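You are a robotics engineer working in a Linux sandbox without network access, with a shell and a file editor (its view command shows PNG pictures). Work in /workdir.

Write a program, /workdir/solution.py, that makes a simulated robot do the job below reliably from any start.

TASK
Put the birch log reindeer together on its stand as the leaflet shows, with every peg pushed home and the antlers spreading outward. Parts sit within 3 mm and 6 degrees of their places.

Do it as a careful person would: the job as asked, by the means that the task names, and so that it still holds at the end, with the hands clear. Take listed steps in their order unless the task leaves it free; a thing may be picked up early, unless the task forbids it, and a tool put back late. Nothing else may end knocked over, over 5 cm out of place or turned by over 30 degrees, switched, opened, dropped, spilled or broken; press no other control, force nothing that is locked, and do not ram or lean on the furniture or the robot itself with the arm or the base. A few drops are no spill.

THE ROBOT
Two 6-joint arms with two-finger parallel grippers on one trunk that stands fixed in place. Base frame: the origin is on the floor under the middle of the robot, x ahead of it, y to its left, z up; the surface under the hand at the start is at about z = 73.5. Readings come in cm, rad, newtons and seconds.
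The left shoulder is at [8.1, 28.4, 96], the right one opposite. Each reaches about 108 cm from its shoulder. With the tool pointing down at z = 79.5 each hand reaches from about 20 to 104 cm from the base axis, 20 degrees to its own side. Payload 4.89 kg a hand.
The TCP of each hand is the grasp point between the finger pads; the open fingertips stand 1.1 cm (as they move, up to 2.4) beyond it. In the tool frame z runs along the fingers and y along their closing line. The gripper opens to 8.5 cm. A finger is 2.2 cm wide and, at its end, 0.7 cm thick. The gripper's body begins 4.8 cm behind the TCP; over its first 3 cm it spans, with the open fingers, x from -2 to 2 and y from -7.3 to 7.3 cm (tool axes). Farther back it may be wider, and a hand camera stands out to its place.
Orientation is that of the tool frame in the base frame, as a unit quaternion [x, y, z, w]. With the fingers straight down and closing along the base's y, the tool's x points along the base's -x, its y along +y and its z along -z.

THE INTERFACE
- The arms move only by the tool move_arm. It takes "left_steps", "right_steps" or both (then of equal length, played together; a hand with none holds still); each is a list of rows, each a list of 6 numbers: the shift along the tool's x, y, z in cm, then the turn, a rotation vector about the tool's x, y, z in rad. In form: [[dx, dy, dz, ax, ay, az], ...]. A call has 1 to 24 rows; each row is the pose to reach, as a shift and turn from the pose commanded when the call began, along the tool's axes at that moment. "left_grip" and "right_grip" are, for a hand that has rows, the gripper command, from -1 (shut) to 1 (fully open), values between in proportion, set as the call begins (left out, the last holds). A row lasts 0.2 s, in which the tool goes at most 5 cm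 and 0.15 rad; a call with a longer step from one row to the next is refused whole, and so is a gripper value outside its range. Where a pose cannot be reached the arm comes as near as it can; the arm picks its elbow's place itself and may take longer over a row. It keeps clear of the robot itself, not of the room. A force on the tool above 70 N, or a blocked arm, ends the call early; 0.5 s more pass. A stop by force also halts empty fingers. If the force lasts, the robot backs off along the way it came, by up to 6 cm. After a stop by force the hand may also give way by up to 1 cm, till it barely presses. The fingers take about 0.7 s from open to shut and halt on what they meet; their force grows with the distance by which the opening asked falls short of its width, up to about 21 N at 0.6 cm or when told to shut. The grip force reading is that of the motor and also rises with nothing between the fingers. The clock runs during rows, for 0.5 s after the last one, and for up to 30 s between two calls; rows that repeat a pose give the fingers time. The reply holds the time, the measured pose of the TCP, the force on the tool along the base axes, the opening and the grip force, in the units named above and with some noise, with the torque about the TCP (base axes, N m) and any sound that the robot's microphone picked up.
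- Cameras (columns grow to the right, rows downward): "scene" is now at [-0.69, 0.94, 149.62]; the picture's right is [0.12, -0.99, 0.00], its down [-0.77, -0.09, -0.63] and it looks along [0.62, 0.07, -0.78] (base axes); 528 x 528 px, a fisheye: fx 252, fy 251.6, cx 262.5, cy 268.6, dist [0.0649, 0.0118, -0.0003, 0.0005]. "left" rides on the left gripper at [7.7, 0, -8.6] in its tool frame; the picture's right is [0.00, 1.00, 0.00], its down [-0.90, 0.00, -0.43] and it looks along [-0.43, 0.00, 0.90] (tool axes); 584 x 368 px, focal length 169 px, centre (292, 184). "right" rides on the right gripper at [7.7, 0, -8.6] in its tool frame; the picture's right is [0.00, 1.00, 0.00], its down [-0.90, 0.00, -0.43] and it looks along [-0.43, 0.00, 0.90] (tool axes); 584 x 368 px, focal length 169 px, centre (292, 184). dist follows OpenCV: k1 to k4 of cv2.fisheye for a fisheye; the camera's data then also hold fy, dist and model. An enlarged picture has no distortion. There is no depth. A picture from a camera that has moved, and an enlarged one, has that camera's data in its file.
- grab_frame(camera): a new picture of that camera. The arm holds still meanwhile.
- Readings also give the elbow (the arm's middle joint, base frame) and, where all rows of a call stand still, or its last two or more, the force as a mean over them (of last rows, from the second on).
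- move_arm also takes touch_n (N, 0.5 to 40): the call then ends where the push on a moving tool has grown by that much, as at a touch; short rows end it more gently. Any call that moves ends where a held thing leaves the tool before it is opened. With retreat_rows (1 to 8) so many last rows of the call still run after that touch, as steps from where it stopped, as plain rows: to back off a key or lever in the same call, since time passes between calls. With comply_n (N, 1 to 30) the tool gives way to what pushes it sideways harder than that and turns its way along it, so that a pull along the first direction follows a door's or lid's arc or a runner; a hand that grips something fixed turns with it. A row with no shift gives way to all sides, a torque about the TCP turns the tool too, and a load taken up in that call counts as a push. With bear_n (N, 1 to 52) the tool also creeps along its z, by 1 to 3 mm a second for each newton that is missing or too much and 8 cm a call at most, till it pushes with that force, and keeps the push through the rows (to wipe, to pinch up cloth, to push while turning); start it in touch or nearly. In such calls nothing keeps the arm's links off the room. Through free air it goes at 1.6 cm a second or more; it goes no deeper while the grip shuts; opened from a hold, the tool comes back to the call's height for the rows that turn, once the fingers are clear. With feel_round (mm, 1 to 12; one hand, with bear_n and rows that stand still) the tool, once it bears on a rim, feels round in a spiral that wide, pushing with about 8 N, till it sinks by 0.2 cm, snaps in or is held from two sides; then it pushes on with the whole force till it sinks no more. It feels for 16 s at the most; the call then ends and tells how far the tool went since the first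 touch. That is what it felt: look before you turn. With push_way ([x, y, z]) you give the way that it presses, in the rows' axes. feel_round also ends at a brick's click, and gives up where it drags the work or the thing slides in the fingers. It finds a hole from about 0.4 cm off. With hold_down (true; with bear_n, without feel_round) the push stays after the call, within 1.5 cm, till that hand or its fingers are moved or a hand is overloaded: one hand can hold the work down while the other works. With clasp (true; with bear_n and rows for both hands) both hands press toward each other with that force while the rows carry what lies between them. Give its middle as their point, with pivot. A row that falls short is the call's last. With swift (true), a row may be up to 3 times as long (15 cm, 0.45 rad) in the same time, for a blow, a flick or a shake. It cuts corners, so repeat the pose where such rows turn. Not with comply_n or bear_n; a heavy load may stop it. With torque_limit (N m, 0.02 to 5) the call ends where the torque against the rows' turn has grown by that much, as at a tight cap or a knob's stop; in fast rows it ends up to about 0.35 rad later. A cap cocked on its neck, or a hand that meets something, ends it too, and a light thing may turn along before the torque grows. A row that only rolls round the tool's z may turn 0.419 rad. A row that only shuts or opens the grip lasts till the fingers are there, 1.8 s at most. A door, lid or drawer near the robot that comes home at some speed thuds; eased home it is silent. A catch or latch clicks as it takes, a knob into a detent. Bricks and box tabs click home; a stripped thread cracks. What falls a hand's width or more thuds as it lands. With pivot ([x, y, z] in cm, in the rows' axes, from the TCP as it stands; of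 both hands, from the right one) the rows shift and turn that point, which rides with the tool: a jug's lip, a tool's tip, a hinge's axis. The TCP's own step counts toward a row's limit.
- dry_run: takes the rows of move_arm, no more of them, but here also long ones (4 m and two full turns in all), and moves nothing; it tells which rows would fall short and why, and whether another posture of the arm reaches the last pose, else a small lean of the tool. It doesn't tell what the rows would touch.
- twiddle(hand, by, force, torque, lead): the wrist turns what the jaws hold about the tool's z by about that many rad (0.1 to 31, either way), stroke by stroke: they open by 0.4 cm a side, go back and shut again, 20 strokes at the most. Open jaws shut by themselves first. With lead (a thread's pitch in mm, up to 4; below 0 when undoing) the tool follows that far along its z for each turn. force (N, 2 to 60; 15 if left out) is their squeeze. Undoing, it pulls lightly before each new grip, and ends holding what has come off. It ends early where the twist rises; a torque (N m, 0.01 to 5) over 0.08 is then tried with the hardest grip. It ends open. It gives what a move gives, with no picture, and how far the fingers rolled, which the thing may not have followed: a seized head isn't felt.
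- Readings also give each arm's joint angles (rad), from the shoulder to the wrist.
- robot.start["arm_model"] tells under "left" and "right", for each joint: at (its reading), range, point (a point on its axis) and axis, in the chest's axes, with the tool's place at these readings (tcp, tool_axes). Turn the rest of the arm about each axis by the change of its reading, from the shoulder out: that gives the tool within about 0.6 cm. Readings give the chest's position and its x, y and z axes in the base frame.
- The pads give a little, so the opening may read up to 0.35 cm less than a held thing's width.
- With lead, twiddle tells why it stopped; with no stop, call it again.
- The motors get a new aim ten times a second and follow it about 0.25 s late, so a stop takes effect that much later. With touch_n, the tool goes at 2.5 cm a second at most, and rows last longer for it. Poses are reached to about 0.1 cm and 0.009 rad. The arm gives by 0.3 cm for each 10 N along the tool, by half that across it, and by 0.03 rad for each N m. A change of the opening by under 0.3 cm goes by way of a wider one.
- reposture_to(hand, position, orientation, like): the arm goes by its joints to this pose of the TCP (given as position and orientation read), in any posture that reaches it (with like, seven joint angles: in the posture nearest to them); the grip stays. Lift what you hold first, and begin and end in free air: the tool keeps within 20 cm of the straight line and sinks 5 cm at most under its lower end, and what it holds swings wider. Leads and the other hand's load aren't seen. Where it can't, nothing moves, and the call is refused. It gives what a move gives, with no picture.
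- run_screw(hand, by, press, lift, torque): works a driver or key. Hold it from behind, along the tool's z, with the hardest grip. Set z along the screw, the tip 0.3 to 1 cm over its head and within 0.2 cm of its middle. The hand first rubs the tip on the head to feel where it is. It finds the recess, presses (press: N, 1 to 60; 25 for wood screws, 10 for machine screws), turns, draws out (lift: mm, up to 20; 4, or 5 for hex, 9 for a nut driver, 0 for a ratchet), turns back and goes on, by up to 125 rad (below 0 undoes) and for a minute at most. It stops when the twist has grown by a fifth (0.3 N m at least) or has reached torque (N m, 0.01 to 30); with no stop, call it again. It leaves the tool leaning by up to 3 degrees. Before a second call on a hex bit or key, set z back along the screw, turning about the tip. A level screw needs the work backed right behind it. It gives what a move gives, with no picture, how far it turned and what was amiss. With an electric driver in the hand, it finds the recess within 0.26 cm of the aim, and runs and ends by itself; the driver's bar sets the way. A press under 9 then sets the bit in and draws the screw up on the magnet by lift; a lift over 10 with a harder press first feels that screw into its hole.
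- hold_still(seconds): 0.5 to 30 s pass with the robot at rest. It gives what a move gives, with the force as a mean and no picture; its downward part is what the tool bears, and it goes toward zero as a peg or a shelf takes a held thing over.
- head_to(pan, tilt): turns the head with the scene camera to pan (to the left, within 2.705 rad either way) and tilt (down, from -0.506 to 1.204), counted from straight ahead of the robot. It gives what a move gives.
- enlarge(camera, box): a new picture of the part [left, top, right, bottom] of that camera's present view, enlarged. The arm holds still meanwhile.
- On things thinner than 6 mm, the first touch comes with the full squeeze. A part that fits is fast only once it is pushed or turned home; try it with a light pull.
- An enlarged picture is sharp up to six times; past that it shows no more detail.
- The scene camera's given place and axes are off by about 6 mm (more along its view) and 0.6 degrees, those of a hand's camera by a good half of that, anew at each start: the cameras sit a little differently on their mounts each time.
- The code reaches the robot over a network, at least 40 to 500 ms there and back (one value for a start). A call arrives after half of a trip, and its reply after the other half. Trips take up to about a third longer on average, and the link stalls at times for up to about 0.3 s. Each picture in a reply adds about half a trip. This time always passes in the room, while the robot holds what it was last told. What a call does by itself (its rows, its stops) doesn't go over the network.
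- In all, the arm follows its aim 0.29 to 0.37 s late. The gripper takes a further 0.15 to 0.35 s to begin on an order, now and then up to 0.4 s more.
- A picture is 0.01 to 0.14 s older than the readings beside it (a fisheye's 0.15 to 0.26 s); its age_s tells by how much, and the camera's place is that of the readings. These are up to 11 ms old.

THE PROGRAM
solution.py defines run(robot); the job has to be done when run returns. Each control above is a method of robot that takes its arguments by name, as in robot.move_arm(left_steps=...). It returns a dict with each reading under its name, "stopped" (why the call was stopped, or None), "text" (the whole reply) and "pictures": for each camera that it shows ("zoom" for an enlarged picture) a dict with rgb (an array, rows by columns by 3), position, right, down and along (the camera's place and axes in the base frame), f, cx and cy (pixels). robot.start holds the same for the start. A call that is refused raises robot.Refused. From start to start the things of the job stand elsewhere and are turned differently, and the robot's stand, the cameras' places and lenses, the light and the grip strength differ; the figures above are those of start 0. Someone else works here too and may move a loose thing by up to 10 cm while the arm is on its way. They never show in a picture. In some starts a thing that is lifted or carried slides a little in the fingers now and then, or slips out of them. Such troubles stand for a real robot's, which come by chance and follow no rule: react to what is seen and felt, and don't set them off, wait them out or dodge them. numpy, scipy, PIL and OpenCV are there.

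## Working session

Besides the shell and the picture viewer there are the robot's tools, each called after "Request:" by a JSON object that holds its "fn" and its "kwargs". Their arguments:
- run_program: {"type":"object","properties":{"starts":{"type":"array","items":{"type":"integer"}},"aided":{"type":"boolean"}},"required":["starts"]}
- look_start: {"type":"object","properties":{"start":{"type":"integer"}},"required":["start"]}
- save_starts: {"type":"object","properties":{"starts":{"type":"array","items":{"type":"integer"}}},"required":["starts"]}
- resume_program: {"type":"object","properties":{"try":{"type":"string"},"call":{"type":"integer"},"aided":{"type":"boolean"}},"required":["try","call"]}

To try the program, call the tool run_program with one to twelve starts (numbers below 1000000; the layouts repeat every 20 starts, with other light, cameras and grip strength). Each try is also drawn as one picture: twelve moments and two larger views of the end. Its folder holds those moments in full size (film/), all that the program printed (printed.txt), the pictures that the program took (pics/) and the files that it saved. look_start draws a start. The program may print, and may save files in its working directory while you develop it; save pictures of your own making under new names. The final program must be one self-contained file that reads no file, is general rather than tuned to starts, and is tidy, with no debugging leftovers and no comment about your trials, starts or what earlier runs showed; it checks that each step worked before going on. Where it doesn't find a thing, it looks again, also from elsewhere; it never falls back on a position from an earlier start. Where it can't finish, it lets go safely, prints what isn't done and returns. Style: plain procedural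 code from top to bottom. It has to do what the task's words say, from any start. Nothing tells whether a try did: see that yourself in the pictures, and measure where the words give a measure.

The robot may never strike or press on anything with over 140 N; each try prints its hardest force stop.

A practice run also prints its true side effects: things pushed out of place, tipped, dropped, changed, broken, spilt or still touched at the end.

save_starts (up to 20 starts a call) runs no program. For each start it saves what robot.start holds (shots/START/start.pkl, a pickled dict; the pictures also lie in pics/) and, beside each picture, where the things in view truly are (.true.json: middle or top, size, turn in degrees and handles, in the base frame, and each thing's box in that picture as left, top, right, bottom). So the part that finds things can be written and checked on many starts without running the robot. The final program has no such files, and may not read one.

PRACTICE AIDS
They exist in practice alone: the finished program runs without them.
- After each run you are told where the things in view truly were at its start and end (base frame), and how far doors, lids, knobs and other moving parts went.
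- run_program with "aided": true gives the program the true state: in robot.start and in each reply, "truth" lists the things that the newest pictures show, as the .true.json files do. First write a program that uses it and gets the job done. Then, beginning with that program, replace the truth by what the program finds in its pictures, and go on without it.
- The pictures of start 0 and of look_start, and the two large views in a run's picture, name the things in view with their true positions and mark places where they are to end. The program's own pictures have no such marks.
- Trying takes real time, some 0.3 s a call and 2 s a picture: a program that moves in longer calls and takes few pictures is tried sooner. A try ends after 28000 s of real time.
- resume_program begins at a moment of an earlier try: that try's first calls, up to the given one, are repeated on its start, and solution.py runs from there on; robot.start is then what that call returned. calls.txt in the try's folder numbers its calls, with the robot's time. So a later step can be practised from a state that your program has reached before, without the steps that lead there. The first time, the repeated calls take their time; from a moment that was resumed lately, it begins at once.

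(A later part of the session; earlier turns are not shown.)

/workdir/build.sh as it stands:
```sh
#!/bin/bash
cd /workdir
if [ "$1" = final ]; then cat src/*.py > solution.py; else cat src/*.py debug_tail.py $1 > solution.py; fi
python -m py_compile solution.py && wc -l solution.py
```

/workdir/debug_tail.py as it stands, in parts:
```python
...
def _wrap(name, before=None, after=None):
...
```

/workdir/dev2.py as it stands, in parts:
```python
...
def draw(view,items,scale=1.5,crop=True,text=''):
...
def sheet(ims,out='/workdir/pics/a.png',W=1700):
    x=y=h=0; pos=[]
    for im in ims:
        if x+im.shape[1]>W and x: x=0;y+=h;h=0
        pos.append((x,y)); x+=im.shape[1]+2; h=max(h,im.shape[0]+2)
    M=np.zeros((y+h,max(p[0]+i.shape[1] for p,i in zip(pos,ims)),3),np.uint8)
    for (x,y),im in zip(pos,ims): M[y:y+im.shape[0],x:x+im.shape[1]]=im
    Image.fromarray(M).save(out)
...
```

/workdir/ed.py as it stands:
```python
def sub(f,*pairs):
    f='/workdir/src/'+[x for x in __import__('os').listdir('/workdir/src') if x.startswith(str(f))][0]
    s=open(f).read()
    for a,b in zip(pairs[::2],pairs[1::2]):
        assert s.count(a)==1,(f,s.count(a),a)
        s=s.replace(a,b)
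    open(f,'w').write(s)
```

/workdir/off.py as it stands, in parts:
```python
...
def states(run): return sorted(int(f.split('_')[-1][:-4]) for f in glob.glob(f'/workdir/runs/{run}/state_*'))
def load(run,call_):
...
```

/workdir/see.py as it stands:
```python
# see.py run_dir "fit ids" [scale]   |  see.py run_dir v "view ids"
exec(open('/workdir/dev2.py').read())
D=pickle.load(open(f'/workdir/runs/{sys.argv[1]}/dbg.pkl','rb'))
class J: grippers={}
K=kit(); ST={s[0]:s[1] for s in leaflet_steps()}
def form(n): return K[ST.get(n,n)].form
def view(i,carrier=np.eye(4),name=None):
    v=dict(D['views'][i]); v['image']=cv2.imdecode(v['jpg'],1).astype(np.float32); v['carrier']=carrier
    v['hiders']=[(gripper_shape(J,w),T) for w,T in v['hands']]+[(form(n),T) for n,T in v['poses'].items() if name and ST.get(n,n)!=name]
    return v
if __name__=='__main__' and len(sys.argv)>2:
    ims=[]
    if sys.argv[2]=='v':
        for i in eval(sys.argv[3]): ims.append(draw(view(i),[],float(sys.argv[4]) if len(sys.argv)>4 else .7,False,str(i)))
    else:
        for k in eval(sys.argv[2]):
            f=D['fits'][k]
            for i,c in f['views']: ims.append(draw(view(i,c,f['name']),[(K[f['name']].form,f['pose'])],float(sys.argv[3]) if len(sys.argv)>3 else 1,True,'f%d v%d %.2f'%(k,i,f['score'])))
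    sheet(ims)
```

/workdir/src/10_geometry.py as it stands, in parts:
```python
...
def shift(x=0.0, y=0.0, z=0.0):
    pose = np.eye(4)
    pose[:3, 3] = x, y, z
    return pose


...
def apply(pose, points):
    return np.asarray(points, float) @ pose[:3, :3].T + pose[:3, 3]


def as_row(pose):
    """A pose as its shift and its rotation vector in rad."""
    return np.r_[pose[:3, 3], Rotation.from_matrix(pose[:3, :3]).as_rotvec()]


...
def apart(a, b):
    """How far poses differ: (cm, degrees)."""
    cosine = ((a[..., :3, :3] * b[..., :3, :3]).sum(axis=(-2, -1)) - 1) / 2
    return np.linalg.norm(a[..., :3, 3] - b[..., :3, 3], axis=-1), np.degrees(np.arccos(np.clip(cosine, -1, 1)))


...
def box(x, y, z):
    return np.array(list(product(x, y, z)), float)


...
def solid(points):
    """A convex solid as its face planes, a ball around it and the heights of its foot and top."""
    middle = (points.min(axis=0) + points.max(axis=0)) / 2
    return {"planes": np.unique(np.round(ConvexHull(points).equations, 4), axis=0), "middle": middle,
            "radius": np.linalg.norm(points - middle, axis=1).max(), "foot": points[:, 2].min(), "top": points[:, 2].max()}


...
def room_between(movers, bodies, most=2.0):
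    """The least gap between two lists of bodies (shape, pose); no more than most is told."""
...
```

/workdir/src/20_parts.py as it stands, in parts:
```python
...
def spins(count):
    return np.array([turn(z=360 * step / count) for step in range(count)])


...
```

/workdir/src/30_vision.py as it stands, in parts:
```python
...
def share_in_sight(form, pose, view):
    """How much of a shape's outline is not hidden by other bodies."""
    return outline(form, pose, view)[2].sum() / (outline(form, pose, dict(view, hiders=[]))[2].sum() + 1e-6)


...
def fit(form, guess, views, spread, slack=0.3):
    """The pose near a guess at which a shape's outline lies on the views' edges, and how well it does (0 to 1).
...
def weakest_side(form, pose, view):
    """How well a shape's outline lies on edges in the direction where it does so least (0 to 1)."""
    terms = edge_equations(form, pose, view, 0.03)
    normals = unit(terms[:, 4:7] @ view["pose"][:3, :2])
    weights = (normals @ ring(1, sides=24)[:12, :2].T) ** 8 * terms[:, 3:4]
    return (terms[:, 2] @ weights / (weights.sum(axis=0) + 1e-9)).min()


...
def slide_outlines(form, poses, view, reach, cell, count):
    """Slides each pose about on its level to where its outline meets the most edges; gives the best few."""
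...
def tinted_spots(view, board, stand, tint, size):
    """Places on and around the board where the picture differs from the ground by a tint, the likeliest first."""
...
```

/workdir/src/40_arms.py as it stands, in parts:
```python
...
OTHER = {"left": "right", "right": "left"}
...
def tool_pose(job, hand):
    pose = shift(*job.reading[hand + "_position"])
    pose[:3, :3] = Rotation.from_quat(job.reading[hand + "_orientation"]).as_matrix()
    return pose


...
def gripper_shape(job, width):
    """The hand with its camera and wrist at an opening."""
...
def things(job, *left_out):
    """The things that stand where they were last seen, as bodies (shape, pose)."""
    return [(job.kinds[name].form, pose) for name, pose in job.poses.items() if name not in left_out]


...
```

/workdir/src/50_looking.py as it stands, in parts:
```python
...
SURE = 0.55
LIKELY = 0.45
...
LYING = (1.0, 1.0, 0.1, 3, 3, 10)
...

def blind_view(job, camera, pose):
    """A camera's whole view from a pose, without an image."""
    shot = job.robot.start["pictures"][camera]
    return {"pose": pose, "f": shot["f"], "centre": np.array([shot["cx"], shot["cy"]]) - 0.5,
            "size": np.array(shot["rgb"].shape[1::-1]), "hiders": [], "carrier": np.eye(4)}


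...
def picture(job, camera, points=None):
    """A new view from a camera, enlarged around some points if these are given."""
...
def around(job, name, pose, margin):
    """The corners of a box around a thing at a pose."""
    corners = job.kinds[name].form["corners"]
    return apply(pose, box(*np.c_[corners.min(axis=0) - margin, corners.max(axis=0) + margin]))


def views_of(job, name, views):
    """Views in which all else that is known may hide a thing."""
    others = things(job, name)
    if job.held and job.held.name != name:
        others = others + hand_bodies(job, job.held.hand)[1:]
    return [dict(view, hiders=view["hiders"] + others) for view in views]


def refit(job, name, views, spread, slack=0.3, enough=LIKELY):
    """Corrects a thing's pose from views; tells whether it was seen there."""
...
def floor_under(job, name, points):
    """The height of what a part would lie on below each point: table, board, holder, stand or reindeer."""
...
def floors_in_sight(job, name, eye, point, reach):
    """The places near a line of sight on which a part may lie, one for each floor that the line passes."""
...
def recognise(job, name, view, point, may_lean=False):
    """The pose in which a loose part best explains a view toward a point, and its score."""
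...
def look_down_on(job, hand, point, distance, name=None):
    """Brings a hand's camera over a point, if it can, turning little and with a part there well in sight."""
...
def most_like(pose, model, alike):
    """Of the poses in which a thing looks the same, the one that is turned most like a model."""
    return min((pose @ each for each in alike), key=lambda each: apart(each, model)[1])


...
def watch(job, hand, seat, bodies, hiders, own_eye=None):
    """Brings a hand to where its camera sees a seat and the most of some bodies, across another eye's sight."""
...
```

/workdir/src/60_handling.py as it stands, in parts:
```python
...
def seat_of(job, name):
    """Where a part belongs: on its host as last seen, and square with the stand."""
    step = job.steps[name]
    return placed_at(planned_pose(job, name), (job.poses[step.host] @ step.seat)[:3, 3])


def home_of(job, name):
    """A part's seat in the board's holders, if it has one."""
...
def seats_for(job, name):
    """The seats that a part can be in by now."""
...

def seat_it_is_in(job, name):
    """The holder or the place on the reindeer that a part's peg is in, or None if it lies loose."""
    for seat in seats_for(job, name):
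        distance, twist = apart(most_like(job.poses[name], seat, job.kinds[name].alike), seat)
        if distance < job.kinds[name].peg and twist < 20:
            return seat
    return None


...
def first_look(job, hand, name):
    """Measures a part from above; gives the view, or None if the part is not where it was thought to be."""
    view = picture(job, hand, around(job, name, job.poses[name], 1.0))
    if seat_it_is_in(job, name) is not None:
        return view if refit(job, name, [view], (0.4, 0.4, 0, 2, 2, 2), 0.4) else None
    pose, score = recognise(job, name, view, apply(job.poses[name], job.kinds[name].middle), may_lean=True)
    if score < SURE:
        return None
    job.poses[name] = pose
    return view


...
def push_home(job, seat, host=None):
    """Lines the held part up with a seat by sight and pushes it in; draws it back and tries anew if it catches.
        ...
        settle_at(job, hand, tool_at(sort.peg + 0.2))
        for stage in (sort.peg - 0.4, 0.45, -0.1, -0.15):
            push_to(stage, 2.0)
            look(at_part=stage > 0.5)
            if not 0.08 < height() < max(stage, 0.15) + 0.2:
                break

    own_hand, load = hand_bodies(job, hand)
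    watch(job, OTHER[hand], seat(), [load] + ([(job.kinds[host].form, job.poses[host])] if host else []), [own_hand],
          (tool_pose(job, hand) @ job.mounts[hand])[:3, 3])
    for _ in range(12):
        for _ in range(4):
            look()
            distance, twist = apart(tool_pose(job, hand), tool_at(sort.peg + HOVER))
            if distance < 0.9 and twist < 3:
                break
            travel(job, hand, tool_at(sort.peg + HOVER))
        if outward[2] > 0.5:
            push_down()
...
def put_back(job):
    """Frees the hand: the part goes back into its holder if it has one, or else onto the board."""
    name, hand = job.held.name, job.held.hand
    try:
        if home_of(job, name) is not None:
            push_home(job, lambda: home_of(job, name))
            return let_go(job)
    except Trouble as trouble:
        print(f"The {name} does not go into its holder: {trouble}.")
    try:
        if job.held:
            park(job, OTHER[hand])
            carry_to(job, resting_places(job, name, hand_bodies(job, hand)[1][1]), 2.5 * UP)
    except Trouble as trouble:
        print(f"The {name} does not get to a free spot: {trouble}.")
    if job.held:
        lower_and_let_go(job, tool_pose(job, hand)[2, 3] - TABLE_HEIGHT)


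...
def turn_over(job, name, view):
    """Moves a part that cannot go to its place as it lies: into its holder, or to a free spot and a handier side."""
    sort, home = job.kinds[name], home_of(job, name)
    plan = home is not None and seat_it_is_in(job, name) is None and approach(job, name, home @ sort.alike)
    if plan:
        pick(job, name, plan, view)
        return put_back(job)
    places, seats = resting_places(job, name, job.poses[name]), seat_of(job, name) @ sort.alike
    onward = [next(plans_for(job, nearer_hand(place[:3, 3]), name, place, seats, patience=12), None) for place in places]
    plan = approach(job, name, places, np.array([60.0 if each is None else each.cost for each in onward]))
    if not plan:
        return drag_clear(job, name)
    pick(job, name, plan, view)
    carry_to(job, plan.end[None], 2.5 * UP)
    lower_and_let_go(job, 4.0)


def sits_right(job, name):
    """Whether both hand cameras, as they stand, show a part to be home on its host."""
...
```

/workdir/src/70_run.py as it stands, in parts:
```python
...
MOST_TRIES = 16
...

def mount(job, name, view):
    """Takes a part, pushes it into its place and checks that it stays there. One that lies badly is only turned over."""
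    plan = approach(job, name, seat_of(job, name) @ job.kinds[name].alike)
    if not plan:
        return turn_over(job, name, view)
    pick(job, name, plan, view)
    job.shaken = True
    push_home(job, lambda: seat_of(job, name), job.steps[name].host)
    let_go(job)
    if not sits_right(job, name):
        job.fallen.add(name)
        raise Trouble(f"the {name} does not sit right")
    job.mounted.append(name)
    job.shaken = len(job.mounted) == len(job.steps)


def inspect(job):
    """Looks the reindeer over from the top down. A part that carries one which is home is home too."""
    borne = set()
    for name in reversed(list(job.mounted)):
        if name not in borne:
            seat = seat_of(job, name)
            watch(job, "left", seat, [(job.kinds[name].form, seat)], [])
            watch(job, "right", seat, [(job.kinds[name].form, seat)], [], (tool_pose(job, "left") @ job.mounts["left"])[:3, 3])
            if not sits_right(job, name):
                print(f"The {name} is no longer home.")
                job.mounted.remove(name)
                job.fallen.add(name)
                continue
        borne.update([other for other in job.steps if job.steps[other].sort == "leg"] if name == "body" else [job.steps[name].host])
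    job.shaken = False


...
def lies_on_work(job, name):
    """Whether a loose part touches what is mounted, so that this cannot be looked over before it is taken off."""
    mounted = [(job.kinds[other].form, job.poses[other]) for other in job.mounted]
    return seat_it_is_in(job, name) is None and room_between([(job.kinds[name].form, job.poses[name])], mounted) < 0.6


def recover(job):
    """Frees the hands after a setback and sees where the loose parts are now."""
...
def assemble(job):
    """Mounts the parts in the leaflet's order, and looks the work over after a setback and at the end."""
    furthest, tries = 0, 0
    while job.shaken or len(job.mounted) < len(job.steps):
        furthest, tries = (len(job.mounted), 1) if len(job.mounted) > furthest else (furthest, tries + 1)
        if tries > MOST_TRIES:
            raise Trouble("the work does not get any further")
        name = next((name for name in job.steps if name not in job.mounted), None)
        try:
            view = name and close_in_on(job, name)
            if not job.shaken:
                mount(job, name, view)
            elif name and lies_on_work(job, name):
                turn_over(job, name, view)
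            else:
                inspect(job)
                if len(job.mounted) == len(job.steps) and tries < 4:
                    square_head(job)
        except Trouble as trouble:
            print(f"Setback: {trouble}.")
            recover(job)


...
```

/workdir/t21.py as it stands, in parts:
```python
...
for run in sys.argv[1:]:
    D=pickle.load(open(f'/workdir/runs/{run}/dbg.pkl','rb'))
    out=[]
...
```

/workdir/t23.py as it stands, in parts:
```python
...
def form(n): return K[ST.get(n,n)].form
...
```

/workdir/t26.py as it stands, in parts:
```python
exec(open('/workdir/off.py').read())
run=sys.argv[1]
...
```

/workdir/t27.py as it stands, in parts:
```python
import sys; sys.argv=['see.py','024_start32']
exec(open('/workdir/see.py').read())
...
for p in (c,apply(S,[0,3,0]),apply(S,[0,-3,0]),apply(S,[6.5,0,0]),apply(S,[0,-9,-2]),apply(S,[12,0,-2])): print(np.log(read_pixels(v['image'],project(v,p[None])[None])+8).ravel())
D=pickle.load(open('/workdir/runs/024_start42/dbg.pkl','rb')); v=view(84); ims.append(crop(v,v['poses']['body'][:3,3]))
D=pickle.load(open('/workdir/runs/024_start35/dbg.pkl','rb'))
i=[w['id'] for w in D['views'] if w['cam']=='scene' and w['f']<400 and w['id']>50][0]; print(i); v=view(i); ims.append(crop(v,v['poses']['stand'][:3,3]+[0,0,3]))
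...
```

```bash
cd /workdir && cat > /tmp/e2.py <<'EOF'
from ed import sub
sub(70,'''    furthest, tries = 0, 0
''','''    furthest, tries, setbacks = 0, 0, []
''','''        if tries > MOST_TRIES:
''','''        if tries > MOST_TRIES or setbacks and setbacks.count(setbacks[-1]) > MOST_REPEATS:
''','''            print(f"Setback: {trouble}.")
            recover(job)
''','''            print(f"Setback: {trouble}.")
            setbacks.append((name, str(trouble)))
            recover(job)
''','''MOST_TRIES = 16
''','''MOST_TRIES = 20
MOST_REPEATS = 3
''')
EOF
PYTHONPATH=/workdir python /tmp/e2.py
cat > res2.sh <<'EOF'
#!/bin/bash
# res2.sh RUN STATECALL CALL "python patch on st, V"
cd /workdir
python - <<PY > /tmp/state.py
import base64,pickle
st=pickle.load(open('runs/$1/state_$2.pkl','rb')); V=pickle.load(open('runs/$1/dbg.pkl','rb'))['views']
$4
print('_CALL=$3\n_STATE=',base64.b64encode(pickle.dumps(st)))
print('''$5''')
PY
./build.sh /tmp/state.py
EOF
chmod +x res2.sh
cat > t28.py <<'EOF'
exec(open('/workdir/off.py').read())
for run,vid,name,tr in (('024_start32',25,'leg 1',[49.9,-4.2,77.2]),('024_start42',84,'neck',None),('024_start35',66,'body',None)):
    D=pickle.load(open(f'/workdir/runs/{run}/dbg.pkl','rb')); job=load(run,states(run)[-1]); v=dict(D['views'][vid]); v['image']=cv2.imdecode(v['jpg'],1).astype(np.float32)
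    job.poses=v['poses']; job.fallen={name}; sort=job.kinds[name]; job.mounted=list(job.steps)[:list(job.steps).index(name)]
    v['hiders']=[(gripper_shape(job,w),T) for w,T in v['hands']]+things(job,name,*("body", "head") * (sort.tint == "red"))
    sp=tinted_spots(v,job.poses['board'],job.poses['stand'],sort.tint,sort.form['radius'])
    print(run,states(run)[:9],[t['centre'] for t in v['truth'] if name.split()[0] in t['name'].split()])
    for s in sp[:3]: print('  ',s,floors_in_sight(job,name,v['pose'][:3,3],s,max(3,.7*sort.form['radius'])))
    if name=='body':
        w=dict(D['views'][67]); w['image']=cv2.imdecode(w['jpg'],1).astype(np.float32); w['hiders']=[]
        t=time.time(); T,s=recognise(job,name,w,sp[0]); print(as_row(T),s,time.time()-t)
EOF
python t28.py
```

```text
024_start32 [80, 112, 273, 434, 595, 756, 917, 1078] [[49.9, -4.2, 77.2], [54.5, -27.5, 79.0], [54.5, -32.5, 79.0], [54.5, -37.5, 79.0]]
   [ 26.159 -38.635  74.442] [array([ 26.213, -38.712,  73.492]), array([ 25.917, -38.295,  74.392])]
   [50.933 -4.616 76.442] [array([51.908, -4.705, 74.392]), array([50.462, -4.573, 76.392])]
   [ 26.164 -46.235  74.442] [array([ 26.219, -46.327,  73.492]), array([ 25.923, -45.828,  74.392])]
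024_start42 [81, 111, 142, 180, 220, 257, 310, 343, 457] [[46.9, -5.6, 88.9]]
   [58.184 -6.937 74.477] [array([56.425, -6.723, 74.427]), array([54.842, -6.53 , 76.427]), array([46.769, -5.548, 86.755])]
024_start35 [80, 113, 161, 201, 236, 306, 335, 512, 677] [[44.9, -5.2, 85.5]]
   [53.158 -3.404 74.427] [array([51.736, -3.3  , 74.377]), array([50.295, -3.194, 76.377]), array([45.107, -2.815, 83.477])]
   [ 21.162 -36.208  74.427] [array([ 20.816, -35.635,  73.477]), array([ 20.58 , -35.244,  74.377])]
   [ 21.165 -58.608  74.427] [array([ 20.819, -57.686,  73.477])]
[50.652 -6.114 78.281  1.441 -1.847 -1.01 ] 0.7067932012810952 29.91006898880005
```

```bash
cd /workdir && cat >> t28.py <<'EOF'
        w,=views_of(job,name,[w]); ims=[draw(w,[(sort.form,T)],1.0,False,'%.2f'%s)]
        print([t for t in w['truth'] if 'body' in t['name']])
        pl=floors_in_sight(job,name,w['pose'][:3,3],sp[0],5)[-1]
        gs=slide_outlines(sort.form,[shift(*pl)@spin@r for r in sort.rests for spin in spins(36)],w,5,.5,6)
        for g in gs:
            P,s=fit(sort.form,g,[w],LYING,.5); print(as_row(P),s,weakest_side(sort.form,P,w),floor_under(job,name,apply(P,[sort.middle])))
            if len(ims)<3: ims.append(draw(w,[(sort.form,P)],1.0,False,'%.2f'%s))
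        sheet(ims)
EOF
python t28.py | tail -9
```

```text
   [ 21.165 -58.608  74.427] [array([ 20.819, -57.686,  73.477])]
[50.652 -6.114 78.281  1.441 -1.847 -1.01 ] 0.7067932012810952 29.374195337295532
[{'name': 'birch log body', 'centre': [44.9, -5.2, 85.5], 'size': [13.2, 5.4, 6.1], 'yaw': -107.0, 'tilt': 14, 'foot_top_z': [81.5, 89.5]}]
[45.2   -5.334 86.854  1.242 -1.749 -1.128] 0.5268247994535354 0.4132656628755139 [83.477]
[42.197 -4.542 84.832 -0.574  0.671 -1.782] 0.5578152207807409 0.32089292400116226 [83.477]
[45.216 -5.32  86.841  1.248 -1.746 -1.129] 0.5265640533169409 0.4219593568012126 [83.477]
[41.967 -4.463 84.88  -0.581  0.721 -1.815] 0.37889366114663375 0.2958816404979399 [83.477]
[45.061 -5.398 87.285  1.327 -1.923 -1.019] 0.39457562674646635 0.35267027420869473 [83.477]
[44.067 -4.771 82.922 -0.209  0.171 -1.863] 0.7049191484060426 0.6534926963449195 [76.377]
```

View /workdir/pics/a.png

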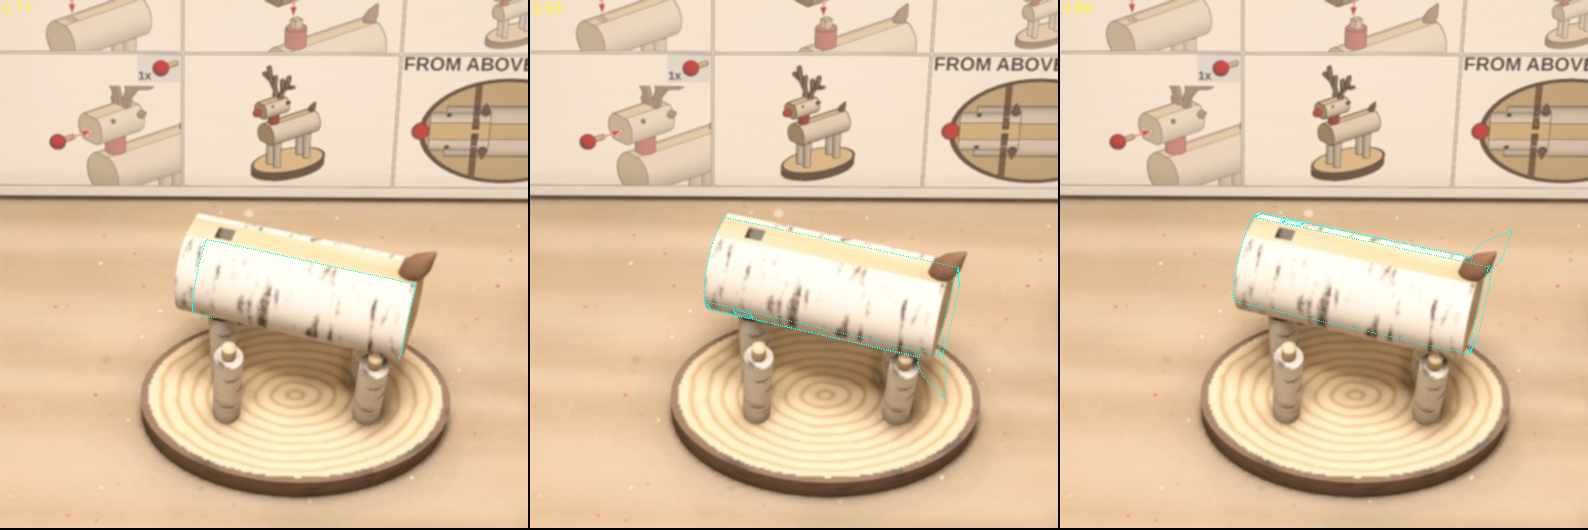

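```bash
cd /workdir && cat > t29.py <<'EOF'
import sys; sys.argv=['see.py','024_start32']
exec(open('/workdir/see.py').read())
import re
out={}
for run in sorted(glob.glob('/workdir/runs/02[34]*')):
    D=pickle.load(open(run+'/dbg.pkl','rb')); L=open(run+'/log.txt').read().split('\n')
    for i,l in enumerate(L):
        if ' look_down_on ' in l and len(l.split())>5:
            name=' '.join(l.split()[5:])
            for m in L[i+1:i+6]:
                g=re.search(r'fit(\d+) ',m)
                if g:
                    f=D['fits'][int(g[1])]
                    if f['score']>.55:
                        v=dict(D['views'][f['views'][0][0]]); v['hiders']=[(gripper_shape(J,w),T) for w,T in v['hands']]+[(form(n),T) for n,T in v['poses'].items() if n!=name]
                        out.setdefault(f['name'],[]).append((round(share_in_sight(K[f['name']].form,f['pose'],v),2),round(f['score'],2)))
                    break
for k,v in out.items(): print(k,len(v),[(float(a),float(b)) for a,b in sorted(v)[:8]],'minscore',sorted(float(b) for a,b in v)[:5])
EOF
python t29.py
```

```text
leg 53 [(1.0, 0.63), (1.0, 0.64), (1.0, 0.64), (1.0, 0.64), (1.0, 0.64), (1.0, 0.65), (1.0, 0.65), (1.0, 0.65)] minscore [0.63, 0.64, 0.64, 0.64, 0.64]
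body 11 [(1.0, 0.63), (1.0, 0.7), (1.0, 0.72), (1.0, 0.72), (1.0, 0.76), (1.0, 0.77), (1.0, 0.78), (1.0, 0.79)] minscore [0.63, 0.7, 0.72, 0.72, 0.76]
neck 24 [(1.0, 0.57), (1.0, 0.67), (1.0, 0.73), (1.0, 0.73), (1.0, 0.73), (1.0, 0.74), (1.0, 0.75), (1.0, 0.76)] minscore [0.57, 0.67, 0.73, 0.73, 0.73]
head 9 [(1.0, 0.69), (1.0, 0.74), (1.0, 0.76), (1.0, 0.76), (1.0, 0.76), (1.0, 0.76), (1.0, 0.78), (1.0, 0.79)] minscore [0.69, 0.74, 0.76, 0.76, 0.76]
antler 12 [(0.92, 0.72), (0.92, 0.73), (0.92, 0.75), (0.93, 0.78), (0.94, 0.86), (0.97, 0.84), (1.0, 0.68), (1.0, 0.8)] minscore [0.68, 0.72, 0.73, 0.75, 0.78]
nose 8 [(0.63, 0.89), (0.65, 0.83), (0.65, 0.84), (0.65, 0.88), (0.66, 0.78), (1.0, 0.86), (1.0, 0.86), (1.0, 0.89)] minscore [0.78, 0.83, 0.84, 0.86, 0.86]
```

```bash
cd /workdir && cat > /tmp/e3.py <<'EOF'
from ed import sub
sub(20,'solid(box((-4.3, 4.3), (-1.4, 1.4), (6, 7.1)))','solid(box((-5, 5), (-2.5, 2.5), (5, 7)))')
sub(50,'''                score = min(score, weakest_side(sort.form, pose, view) + 0.15)
                if score > to_beat and borne and share_in_sight(sort.form, pose, view) > 0.5:
''','''                if borne and score > to_beat:
                    score = min(score, weakest_side(sort.form, pose, view) + 0.15)
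                    score *= min(1.0, 0.25 + 0.9 * share_in_sight(sort.form, pose, view))
                if borne and score > to_beat:
''')
sub(60,'''def first_look(job, hand, name):
    """Measures a part from above; gives the view, or None if the part is not where it was thought to be."""
    view = picture(job, hand, around(job, name, job.poses[name], 1.0))
''','''def look_at(job, hand, name, distance):
    """Measures a part from above; gives the view, or None if the part is not where it was thought to be."""
    if not look_down_on(job, hand, apply(job.poses[name], job.kinds[name].middle), distance, name):
        return None
    view = picture(job, hand, around(job, name, job.poses[name], distance / 10))
''',
'''    """Finds a part and measures it and its neighbours from close above. Gives that view."""''',
'''    """Finds a part and measures it and its neighbours from close above, a fallen one first from afar. Gives the view."""''',
'''        view = look_down_on(job, hand, apply(pose, job.kinds[name].middle), 11.0, name) and first_look(job, hand, name)
''','''        view = (name not in job.fallen or look_at(job, hand, name, 22.0)) and look_at(job, hand, name, 11.0)
''')
EOF
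PYTHONPATH=/workdir python /tmp/e3.py; python t28.py | tail -9 | head -3; grep -n "mount \|withdraw\|recover" runs/024_start35/log.txt | sed -n 5,12p; sed -n 268,272p runs/024_start35/calls.txt
./res2.sh 024_start35 236 269 "st['poses']=V[66]['poses']; st['shaken']=True; st['fallen']={'body'}" ""
```

```text
   [ 21.165 -58.608  74.427] [array([ 20.819, -57.686,  73.477])]
[44.102 -4.779 82.871 -0.209  0.172 -1.863] 0.7167320357678552 29.817675828933716
[{'name': 'birch log body', 'centre': [44.9, -5.2, 85.5], 'size': [13.2, 5.4, 6.1], 'yaw': -107.0, 'tilt': 14, 'foot_top_z': [81.5, 89.5]}]
286: 368.7   560 #236 mount body
324: 424.7   687 #263 recover
325: 424.7   687 #263 withdraw
389: 544.0  1020 #306 mount leg 2
437: 627.1  1269 #335 mount leg 2
465: 667.8  1363 #355 withdraw
572: 798.5  1733 #425 withdraw
685: 946.3  2100 #499 recover
268 432.2 s dry_run
269 435.9 s move_arm
270 436.2 s enlarge
271 437.0 s enlarge
272 459.8 s enlarge
1902 solution.py
```

Request:
{"fn": "resume_program", "kwargs": {"try": "024_start35", "call": 269, "aided": true}}

```text
start 35: the program ran to its end; ended at 660 s after 102 calls; force stops 0; side effects: none; picture: runs/025_start35/film.png
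truly, at the start (base frame, cm): birch leg middle [49.5, -22.5, 79.0], turned -90.0 degrees; birch leg middle [49.5, -27.5, 79.0], turned -90.0 degrees; birch leg middle [49.5, -32.5, 79.0], turned -90.0 degrees; birch leg middle [49.5, -37.5, 79.0], turned -90.0 degrees; birch log body middle [45.2, 21.5, 77.4], turned 126.0 degrees; reindeer neck middle [43.9, -20.2, 76.6], turned 54.0 degrees; birch log head middle [28.2, 9.1, 76.0], turned 166.0 degrees; antler middle [33.4, -30.5, 78.3], turned 90.0 degrees; antler middle [37.7, -35.5, 78.3], turned -90.0 degrees; reindeer nose middle [35.6, 26.2, 76.7], turned 90.0 degrees; leaflet middle [67.9, -5.0, 87.7], turned -90.0 degrees; reindeer project board middle [49.3, -5.0, 75.6], turned -90.0 degrees; oval log stand middle [42.5, -5.0, 75.4], turned -90.0 degrees
truly, at the end (base frame, cm): birch leg middle [43.6, -1.1, 79.4], turned -91.0 degrees; birch leg middle [43.7, -9.1, 79.4], turned -91.0 degrees; birch leg middle [41.4, -0.9, 79.4], turned -88.0 degrees; birch leg middle [41.4, -9.0, 79.4], turned -81.0 degrees; birch log body middle [42.9, -5.8, 86.0], turned -94.0 degrees; reindeer neck middle [43.9, -20.2, 76.6], turned 54.0 degrees; birch log head middle [28.2, 9.1, 76.0], turned 166.0 degrees; antler middle [33.4, -30.5, 78.3], turned 90.0 degrees; antler middle [37.7, -35.5, 78.3], turned -90.0 degrees; reindeer nose middle [35.6, 26.2, 76.7], turned 108.0 degrees
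The leg 1 is no longer home.
Setback: there is no way to take the leg 1.
Setback: there is no way to take the leg 1.
Setback: there is no way to take the leg 1.
Setback: there is no way to take the leg 1.
Stopping: the work does not get any further.
Not done: leg 1, body, neck, head, first antler, second antler, nose.
```

```bash
cd /workdir && ./fl 025_start35 0 400 | cut -c1-140 | head -90
```

```text
#269 close_in_on body
#271 move left 13 {} [46.04 35.14 109.13 0 0 -0.34] w 0.0 
#271 look_down_on right body
#273 move right 14 {} [43.9 -5.09 106.36 -0.23 0 -0.34] w 3.24 
#275 fit0 body [0] 0.58 [43.11 -5.37 82.37 2.11 1.8 -95.77] d [0.29 -0.4 0 2.72 -2.38 -5.02]
#275 fit1 body [0] 0.58 [43.11 -5.37 82.37 2.1 1.79 -95.78] d [0.29 -0.4 0 2.71 -2.38 -5.02]
#275 look_down_on right body
#277 move right 4 {} [44.19 -5.36 95.47 -0.23 0 -0.34] w 3.24 
#279 fit2 body [1] 0.51 [43.23 -5.43 82.37 4.67 2.87 -95.62] d [0.11 -0.06 0 2.23 -1.05 0.09]
#279 fit3 body [1] 0.51 [43.22 -5.44 82.37 4.52 2.78 -95.7] d [0.11 -0.07 0 2.08 -1.01 0.01]
#280 fit4 neck [2] 0.67 [43.88 -20.23 75.38 0 0 -35.39] d [-0.01 -0.04 0 0 0 -0.35]
#280 inspect
#280 watch left
#282 move left 12 {} [39.33 10.91 84.41 0 0.11 -0.34] w 0.0 
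#282 watch right
#284 move right 10 {} [31.55 -29.76 86.4 0.23 -0.35 -19.7] w 3.24 
#287 fit5 leg [3, 4] 0.70 [41.39 -8.97 76.35 -0.59 -0.13 -90.37] d [0 0.02 -0.1 -0.09 -1.86 0.45]
#287 sits leg 4 True [-0.02 0 -0.1 1.86 -0.08 0.44] plan [-0.02 0 -0.1 1.86 -0.08 0.44]
#287 watch left
#289 move left 3 {} [39.66 18.99 84.45 -0.23 0.11 0.23] w 0.0 
#289 watch right
#291 move right 5 {} [32.78 -19.23 84.66 0 0.35 -20.17] w 3.24 
#294 fit6 leg [5, 6] 0.63 [41.44 -0.99 76.38 0.26 -1.12 -91.88] d [-0.07 0 -0.01 -0.21 -3.03 -1.06]
#294 fit7 leg [5, 6] 0.63 [41.44 -0.99 76.38 0.26 -1.13 -91.89] d [-0.07 0 -0.01 -0.21 -3.03 -1.06]
#294 sits leg 3 True [0 -0.07 -0.01 3.02 -0.13 -1.08] plan [0 -0.07 -0.01 3.02 -0.13 -1.08]
#294 watch left
#296 move left 7 {} [56.78 10.2 86.38 0.35 -0.35 -39.77] w 0.0 
#296 watch right
#298 move right 8 {} [54.76 -25.65 84.23 0.12 0 39.88] w 3.24 
#301 fit8 leg [7, 8] 0.78 [43.71 -9.02 76.41 -0.1 0.28 -90.83] d [0.02 0.01 0.05 0.48 -1.92 -0.01]
#301 sits leg 2 True [0 0.02 0.05 1.91 0.5 -0.] plan [0 0.02 0.05 1.91 0.5 -0.]
#301 watch left
#303 move left 2 {} [55.12 15.25 84.45 -0.47 0 -39.77] w 0.0 
#303 watch right
#305 move right 3 {} [57.13 -19.87 86.53 -0.12 0.12 40.24] w 3.24 
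#308 fit9 leg [9, 10] 0.43 [43.79 -1.02 76.46 4.71 -0.82 -90.53] d [-0.02 0 0.16 2.81 -5.69 0.21]
#308 fit10 leg [9, 10] 0.44 [43.78 -1.02 76.46 4.74 -0.8 -90.44] d [-0.02 0 0.16 2.85 -5.69 0.29]
#308 sits leg 1 False [0 -0.14 0.07 2.36 0.37 1.2] plan [0 -0.14 0.07 2.36 0.37 1.2]
#308 close_in_on leg 1
#310 move left 11 {} [45.92 35.23 109.16 -0.11 0.23 0.34] w 0.0 
#310 look_down_on right leg 1
#312 move right 13 {} [37.28 6.66 98.61 -12.91 -28.1 -48.67] w 3.24 
#314 fit11 leg [11] 0.61 [43.66 -1.04 76.38 2.12 -0.02 -89.61] d [-0.01 -0.02 0 1.34 -1.16 0.]
#314 fit12 leg [11] 0.61 [43.66 -1.04 76.38 2.12 -0.02 -89.61] d [-0.01 -0.02 0 1.34 -1.16 0.]
#314 look_down_on right leg 1
#316 move right 2 {} [38.68 4.6 94.65 -12.91 -28.08 -48.52] w 3.24 
#318 fit13 leg [12] 0.68 [43.66 -1. 76.38 2.27 0.77 -89.63] d [0 0.03 0 0.59 0.41 -0.01]
#318 mount leg 1
#318 plan leg 1 None
#318 turn_over leg 1
#318 plan leg 1 None
#318 drag_clear leg 1
#319 move right 1 {'right_grip': -1.0} [38.67 4.61 94.65 -12.91 -28.08 -48.52] w 0.0 
#319 !! drag_clear there is no way to take the leg 1
#319 recover
#319 withdraw
#321 move right 18 {} [45.54 -44.72 109.29 -0.34 0 -0.11] w 0.0 
#321 seek_with neck scene
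#323 fit14 neck [14] 0.72 [43.98 -20.18 75.38 0 0 -33.26] d [-0.78 0.42 0.95 0 0 0.]
#323 seek_with head scene
#325 fit15 head [16] 0.81 [28.29 9.15 74.38 0 0 166.31] d [-2.06 0.56 -0.05 0 0 0.]
#325 close_in_on leg 1
#325 look_down_on right leg 1
#327 move right 19 {} [43.83 8.78 99.12 -23.39 -23.39 -88.02] w 0.0 
#329 fit16 leg [17] 0.77 [43.63 -1.02 76.38 1.24 -0.71 -89.76] d [-0.02 -0.02 0 -1.6 -0.29 -0.14]
#329 look_down_on right leg 1
#331 move right 2 {} [43.61 6.79 94.43 -23.52 -23.4 -87.93] w 0.0 
#333 fit17 leg [18] 0.84 [43.64 -1.02 76.38 0.82 -0.99 -89.82] d [0.01 0 0 -0.45 0.09 -0.06]
#333 mount leg 1
#333 plan leg 1 None
#333 turn_over leg 1
#333 plan leg 1 None
#333 drag_clear leg 1
#334 move right 1 {'right_grip': -1.0} [43.61 6.8 94.43 -23.39 -23.39 -88.02] w 0.0 
#334 !! drag_clear there is no way to take the leg 1
#334 recover
#334 withdraw
#336 move right 18 {} [46.04 -45.19 109.27 -0.23 0 -0.] w 0.0 
#336 seek_with neck scene
#338 fit18 neck [20] 0.72 [43.98 -20.18 75.38 0 0 147.63] d [-0.78 0.42 0.95 0 0 0.]
#338 seek_with head scene
#340 fit19 head [22] 0.80 [28.29 9.15 74.38 0 0 166.31] d [-2.06 0.56 -0.05 0 0 0.]
#340 close_in_on leg 1
#340 look_down_on right leg 1
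#342 move right 19 {} [43.57 9.53 98.88 -23.51 -23.51 -87.75] w 0.0 
#344 fit20 leg [23] 0.78 [43.66 -1.07 76.38 -0.48 -2.41 -89.84] d [0.02 -0.05 0 -1.73 -0.08 -0.05]
#344 look_down_on right leg 1
#346 move right 2 {} [43.8 6.58 94.59 -23.77 -23.51 -87.89] w 0.0 
#348 fit21 leg [24] 0.84 [43.65 -1.05 76.38 -0.49 -2.25 -89.9] d [-0.01 0.03 0 0.1 0.11 -0.05]
#348 mount leg 1
```

View /workdir/runs/025_start35/film.png

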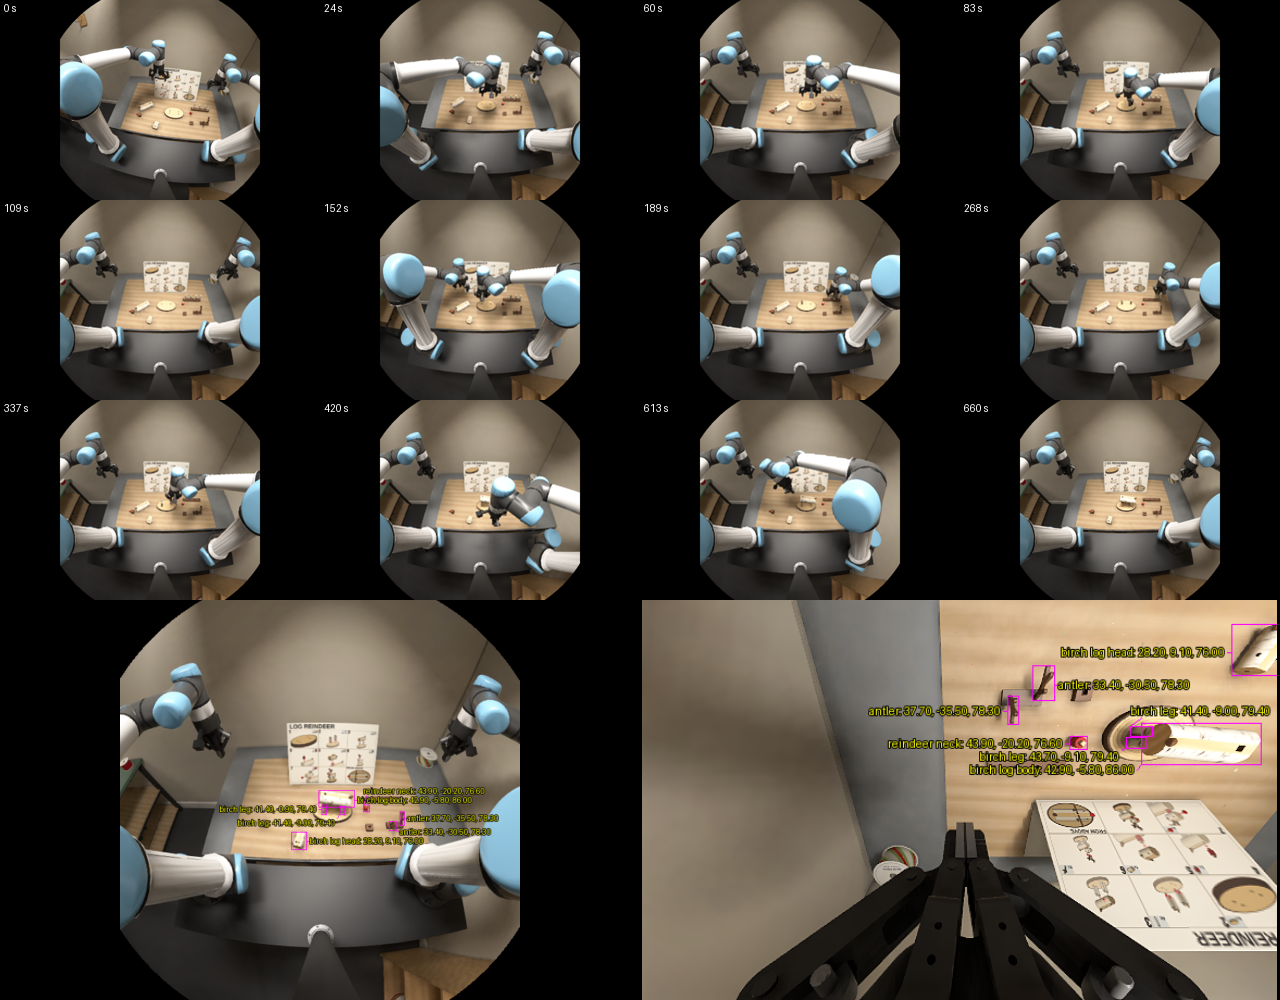

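```bash
cd /workdir && cat > /tmp/e4.py <<'EOF'
from ed import sub
sub(60,'''def seat_it_is_in(job, name):
    """The holder or the place on the reindeer that a part's peg is in, or None if it lies loose."""
    for seat in seats_for(job, name):
        distance, twist = apart(most_like(job.poses[name], seat, job.kinds[name].alike), seat)
        if distance < job.kinds[name].peg and twist < 20:
            return seat
    return None
''','''def is_in(job, name, seat):
    """Whether a part's peg is in a seat, however deep."""
    distance, twist = apart(most_like(job.poses[name], seat, job.kinds[name].alike), seat)
    return distance < job.kinds[name].peg and twist < 20


def seat_it_is_in(job, name):
    """The holder or the place on the reindeer that a part's peg is in, or None if it lies loose."""
    return next((seat for seat in seats_for(job, name) if is_in(job, name, seat)), None)
''','''    if seat_it_is_in(job, name) is not None:
        return view if refit(job, name, [view], (0.4, 0.4, 0, 2, 2, 2), 0.4) else None
''','''    spread, enough = ((0.4, 0.4, 0.4, 5, 5, 5), SURE) if name in job.fallen else ((0.4, 0.4, 0, 2, 2, 2), LIKELY)
    if seat_it_is_in(job, name) is not None and refit(job, name, [view], spread, 0.4, enough):
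        return view
''','''            push_home(job, lambda: home_of(job, name))
''','''            push_home(job, lambda: home_of(job, name))
            job.fallen.discard(name)
''','''    plan = home is not None and seat_it_is_in(job, name) is None and approach''','''    plan = home is not None and not is_in(job, name, home) and approach''',
'''    """Moves a part that cannot go to its place as it lies: into its holder, or to a free spot and a handier side."""''',
'''    """Moves a part that lies badly: into its holder, or to a free spot and onto a handier side."""''')
sub(70,'''    job.mounted.append(name)
    job.shaken = len(job.mounted) == len(job.steps)


def inspect(job):
    """Looks the reindeer over from the top down. A part that carries one which is home is home too."""
    borne = set()
    for name in reversed(list(job.mounted)):
        if name not in borne:
            seat = seat_of(job, name)
            watch(job, "left", seat, [(job.kinds[name].form, seat)], [])
            watch(job, "right", seat, [(job.kinds[name].form, seat)], [], (tool_pose(job, "left") @ job.mounts["left"])[:3, 3])
            if not sits_right(job, name):
                print(f"The {name} is no longer home.")
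                job.mounted.remove(name)
                job.fallen.add(name)
                continue
        borne.update([other for other in job.steps if job.steps[other].sort == "leg"] if name == "body" else [job.steps[name].host])
    job.shaken = False
''','''    tick_off(job, name)


def is_home(job, name):
    """Looks at a part's place from both sides and tells whether it sits right there."""
    seat = seat_of(job, name)
    watch(job, "left", seat, [(job.kinds[name].form, seat)], [])
    watch(job, "right", seat, [(job.kinds[name].form, seat)], [], eye_of(job, "left"))
    return sits_right(job, name)


def inspect(job):
    """Looks the reindeer over from the top down. A part that carries one which is home is home too."""
    borne, legs = set(), [name for name, step in job.steps.items() if step.sort == "leg"]
    for name in reversed([name for name in job.steps if name in job.mounted]):
        if name in borne or is_home(job, name):
            borne.update(legs if name == "body" else [job.steps[name].host])
        else:
            print(f"The {name} is no longer home.")
            job.mounted.remove(name)
            job.fallen.add(name)
    job.shaken = False
''','''def mount(job, name, view):''','''def tick_off(job, name):
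    """Notes that a part is home. After the last one the whole work is to be looked over."""
    job.mounted.append(name)
    job.shaken = len(job.mounted) == len(job.steps)


def mount(job, name, view):''',
'''    """Whether a loose part touches what is mounted, so that this cannot be looked over before it is taken off."""
    mounted = [(job.kinds[other].form, job.poses[other]) for other in job.mounted]
    return seat_it_is_in(job, name) is None and room_between([(job.kinds[name].form, job.poses[name])], mounted) < 0.6
''','''    """Whether a part touches what is mounted, so that this cannot be looked over before it is taken off."""
    mounted = [(job.kinds[other].form, job.poses[other]) for other in job.mounted]
    return room_between([(job.kinds[name].form, job.poses[name])], mounted) < 0.5
''','''            if not job.shaken:
                mount(job, name, view)
''','''            if name and is_in(job, name, seat_of(job, name)) and is_home(job, name):
                tick_off(job, name)
            elif not job.shaken:
                mount(job, name, view)
''')
sub(60,'''    watch(job, OTHER[hand], seat(), [load] + ([(job.kinds[host].form, job.poses[host])] if host else []), [own_hand],
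          (tool_pose(job, hand) @ job.mounts[hand])[:3, 3])
''','''    watched = [load] + ([(job.kinds[host].form, job.poses[host])] if host else [])
    watch(job, OTHER[hand], seat(), watched, [own_hand], eye_of(job, hand))
''')
sub(50,'''def blind_view(''','''def eye_of(job, hand):
    return (tool_pose(job, hand) @ job.mounts[hand])[:3, 3]


def blind_view(''')
EOF
PYTHONPATH=/workdir python /tmp/e4.py; ./res2.sh 024_start35 236 269 "st['poses']=V[66]['poses']; st['shaken']=True; st['fallen']={'body'}" "_STOP=6"; cat >> debug_tail.py <<'EOF'
def _stop(r, job, name):
    if len(job.mounted) >= globals().get("_STOP", 99): raise RuntimeError("stop")
_wrap("tick_off", after=_stop)
EOF
./res2.sh 024_start35 236 269 "st['poses']=V[66]['poses']; st['shaken']=True; st['fallen']={'body'}" "_STOP=6"
```

```text
1921 solution.py
1924 solution.py
```

Request:
{"fn": "resume_program", "kwargs": {"try": "024_start35", "call": 269, "aided": true}}

```text
start 35: the program ran to its end; ended at 778 s after 204 calls; force stops 0; side effects: none; picture: runs/026_start35/film.png
truly, at the start (base frame, cm): birch leg middle [49.5, -22.5, 79.0], turned -90.0 degrees; birch leg middle [49.5, -27.5, 79.0], turned -90.0 degrees; birch leg middle [49.5, -32.5, 79.0], turned -90.0 degrees; birch leg middle [49.5, -37.5, 79.0], turned -90.0 degrees; birch log body middle [45.2, 21.5, 77.4], turned 126.0 degrees; reindeer neck middle [43.9, -20.2, 76.6], turned 54.0 degrees; birch log head middle [28.2, 9.1, 76.0], turned 166.0 degrees; antler middle [33.4, -30.5, 78.3], turned 90.0 degrees; antler middle [37.7, -35.5, 78.3], turned -90.0 degrees; reindeer nose middle [35.6, 26.2, 76.7], turned 90.0 degrees; leaflet middle [67.9, -5.0, 87.7], turned -90.0 degrees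; reindeer project board middle [49.3, -5.0, 75.6], turned -90.0 degrees; oval log stand middle [42.5, -5.0, 75.4], turned -90.0 degrees
truly, at the end (base frame, cm): birch leg middle [43.7, -1.0, 79.4], turned -91.0 degrees; birch leg middle [41.4, -0.9, 79.4], turned -88.0 degrees; birch leg middle [41.4, -8.9, 79.4], turned -80.0 degrees; birch log body middle [42.6, -5.3, 85.4], turned -90.0 degrees; reindeer neck middle [42.6, -0.7, 87.8], turned -180.0 degrees; birch log head middle [28.2, 9.1, 76.0], turned 166.0 degrees; antler middle [33.4, -30.5, 78.3], turned 90.0 degrees; antler middle [37.7, -35.5, 78.3], turned -90.0 degrees; reindeer nose middle [35.5, 26.3, 76.7], turned 157.0 degrees; oval log stand middle [42.5, -5.0, 75.4], turned -90.0 degrees; reindeer project board middle [49.3, -5.0, 75.6], turned -90.0 degrees; leaflet middle [67.9, -5.0, 87.7], turned -90.0 degrees
Traceback (most recent call last):
  File "solution.py", line 1915, in run
    try: _run(robot)
         ~~~~^^^^^^^
  File "solution.py", line 1808, in run
    assemble(job)
    ~~~~~~~~^^^^^
  File "solution.py", line 1791, in assemble
    mount(job, name, view)
    ~~~~~^^^^^^^^^^^^^^^^^
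  File "solution.py", line 1834, in g
    try: r = f(*a, **k)
             ~^^^^^^^^^
  File "solution.py", line 1721, in mount
    tick_off(job, name)
    ~~~~~~~~^^^^^^^^^^^
  File "solution.py", line 1838, in g
    if after: after(r, *a, **k)
              ~~~~~^^^^^^^^^^^^
  File "solution.py", line 1920, in _stop
    if len(job.mounted) >= globals().get("_STOP", 99): raise RuntimeError("stop")
                                                       ^^^^^^^^^^^^^^^^^^^^^^^^^^
RuntimeError: stop
```

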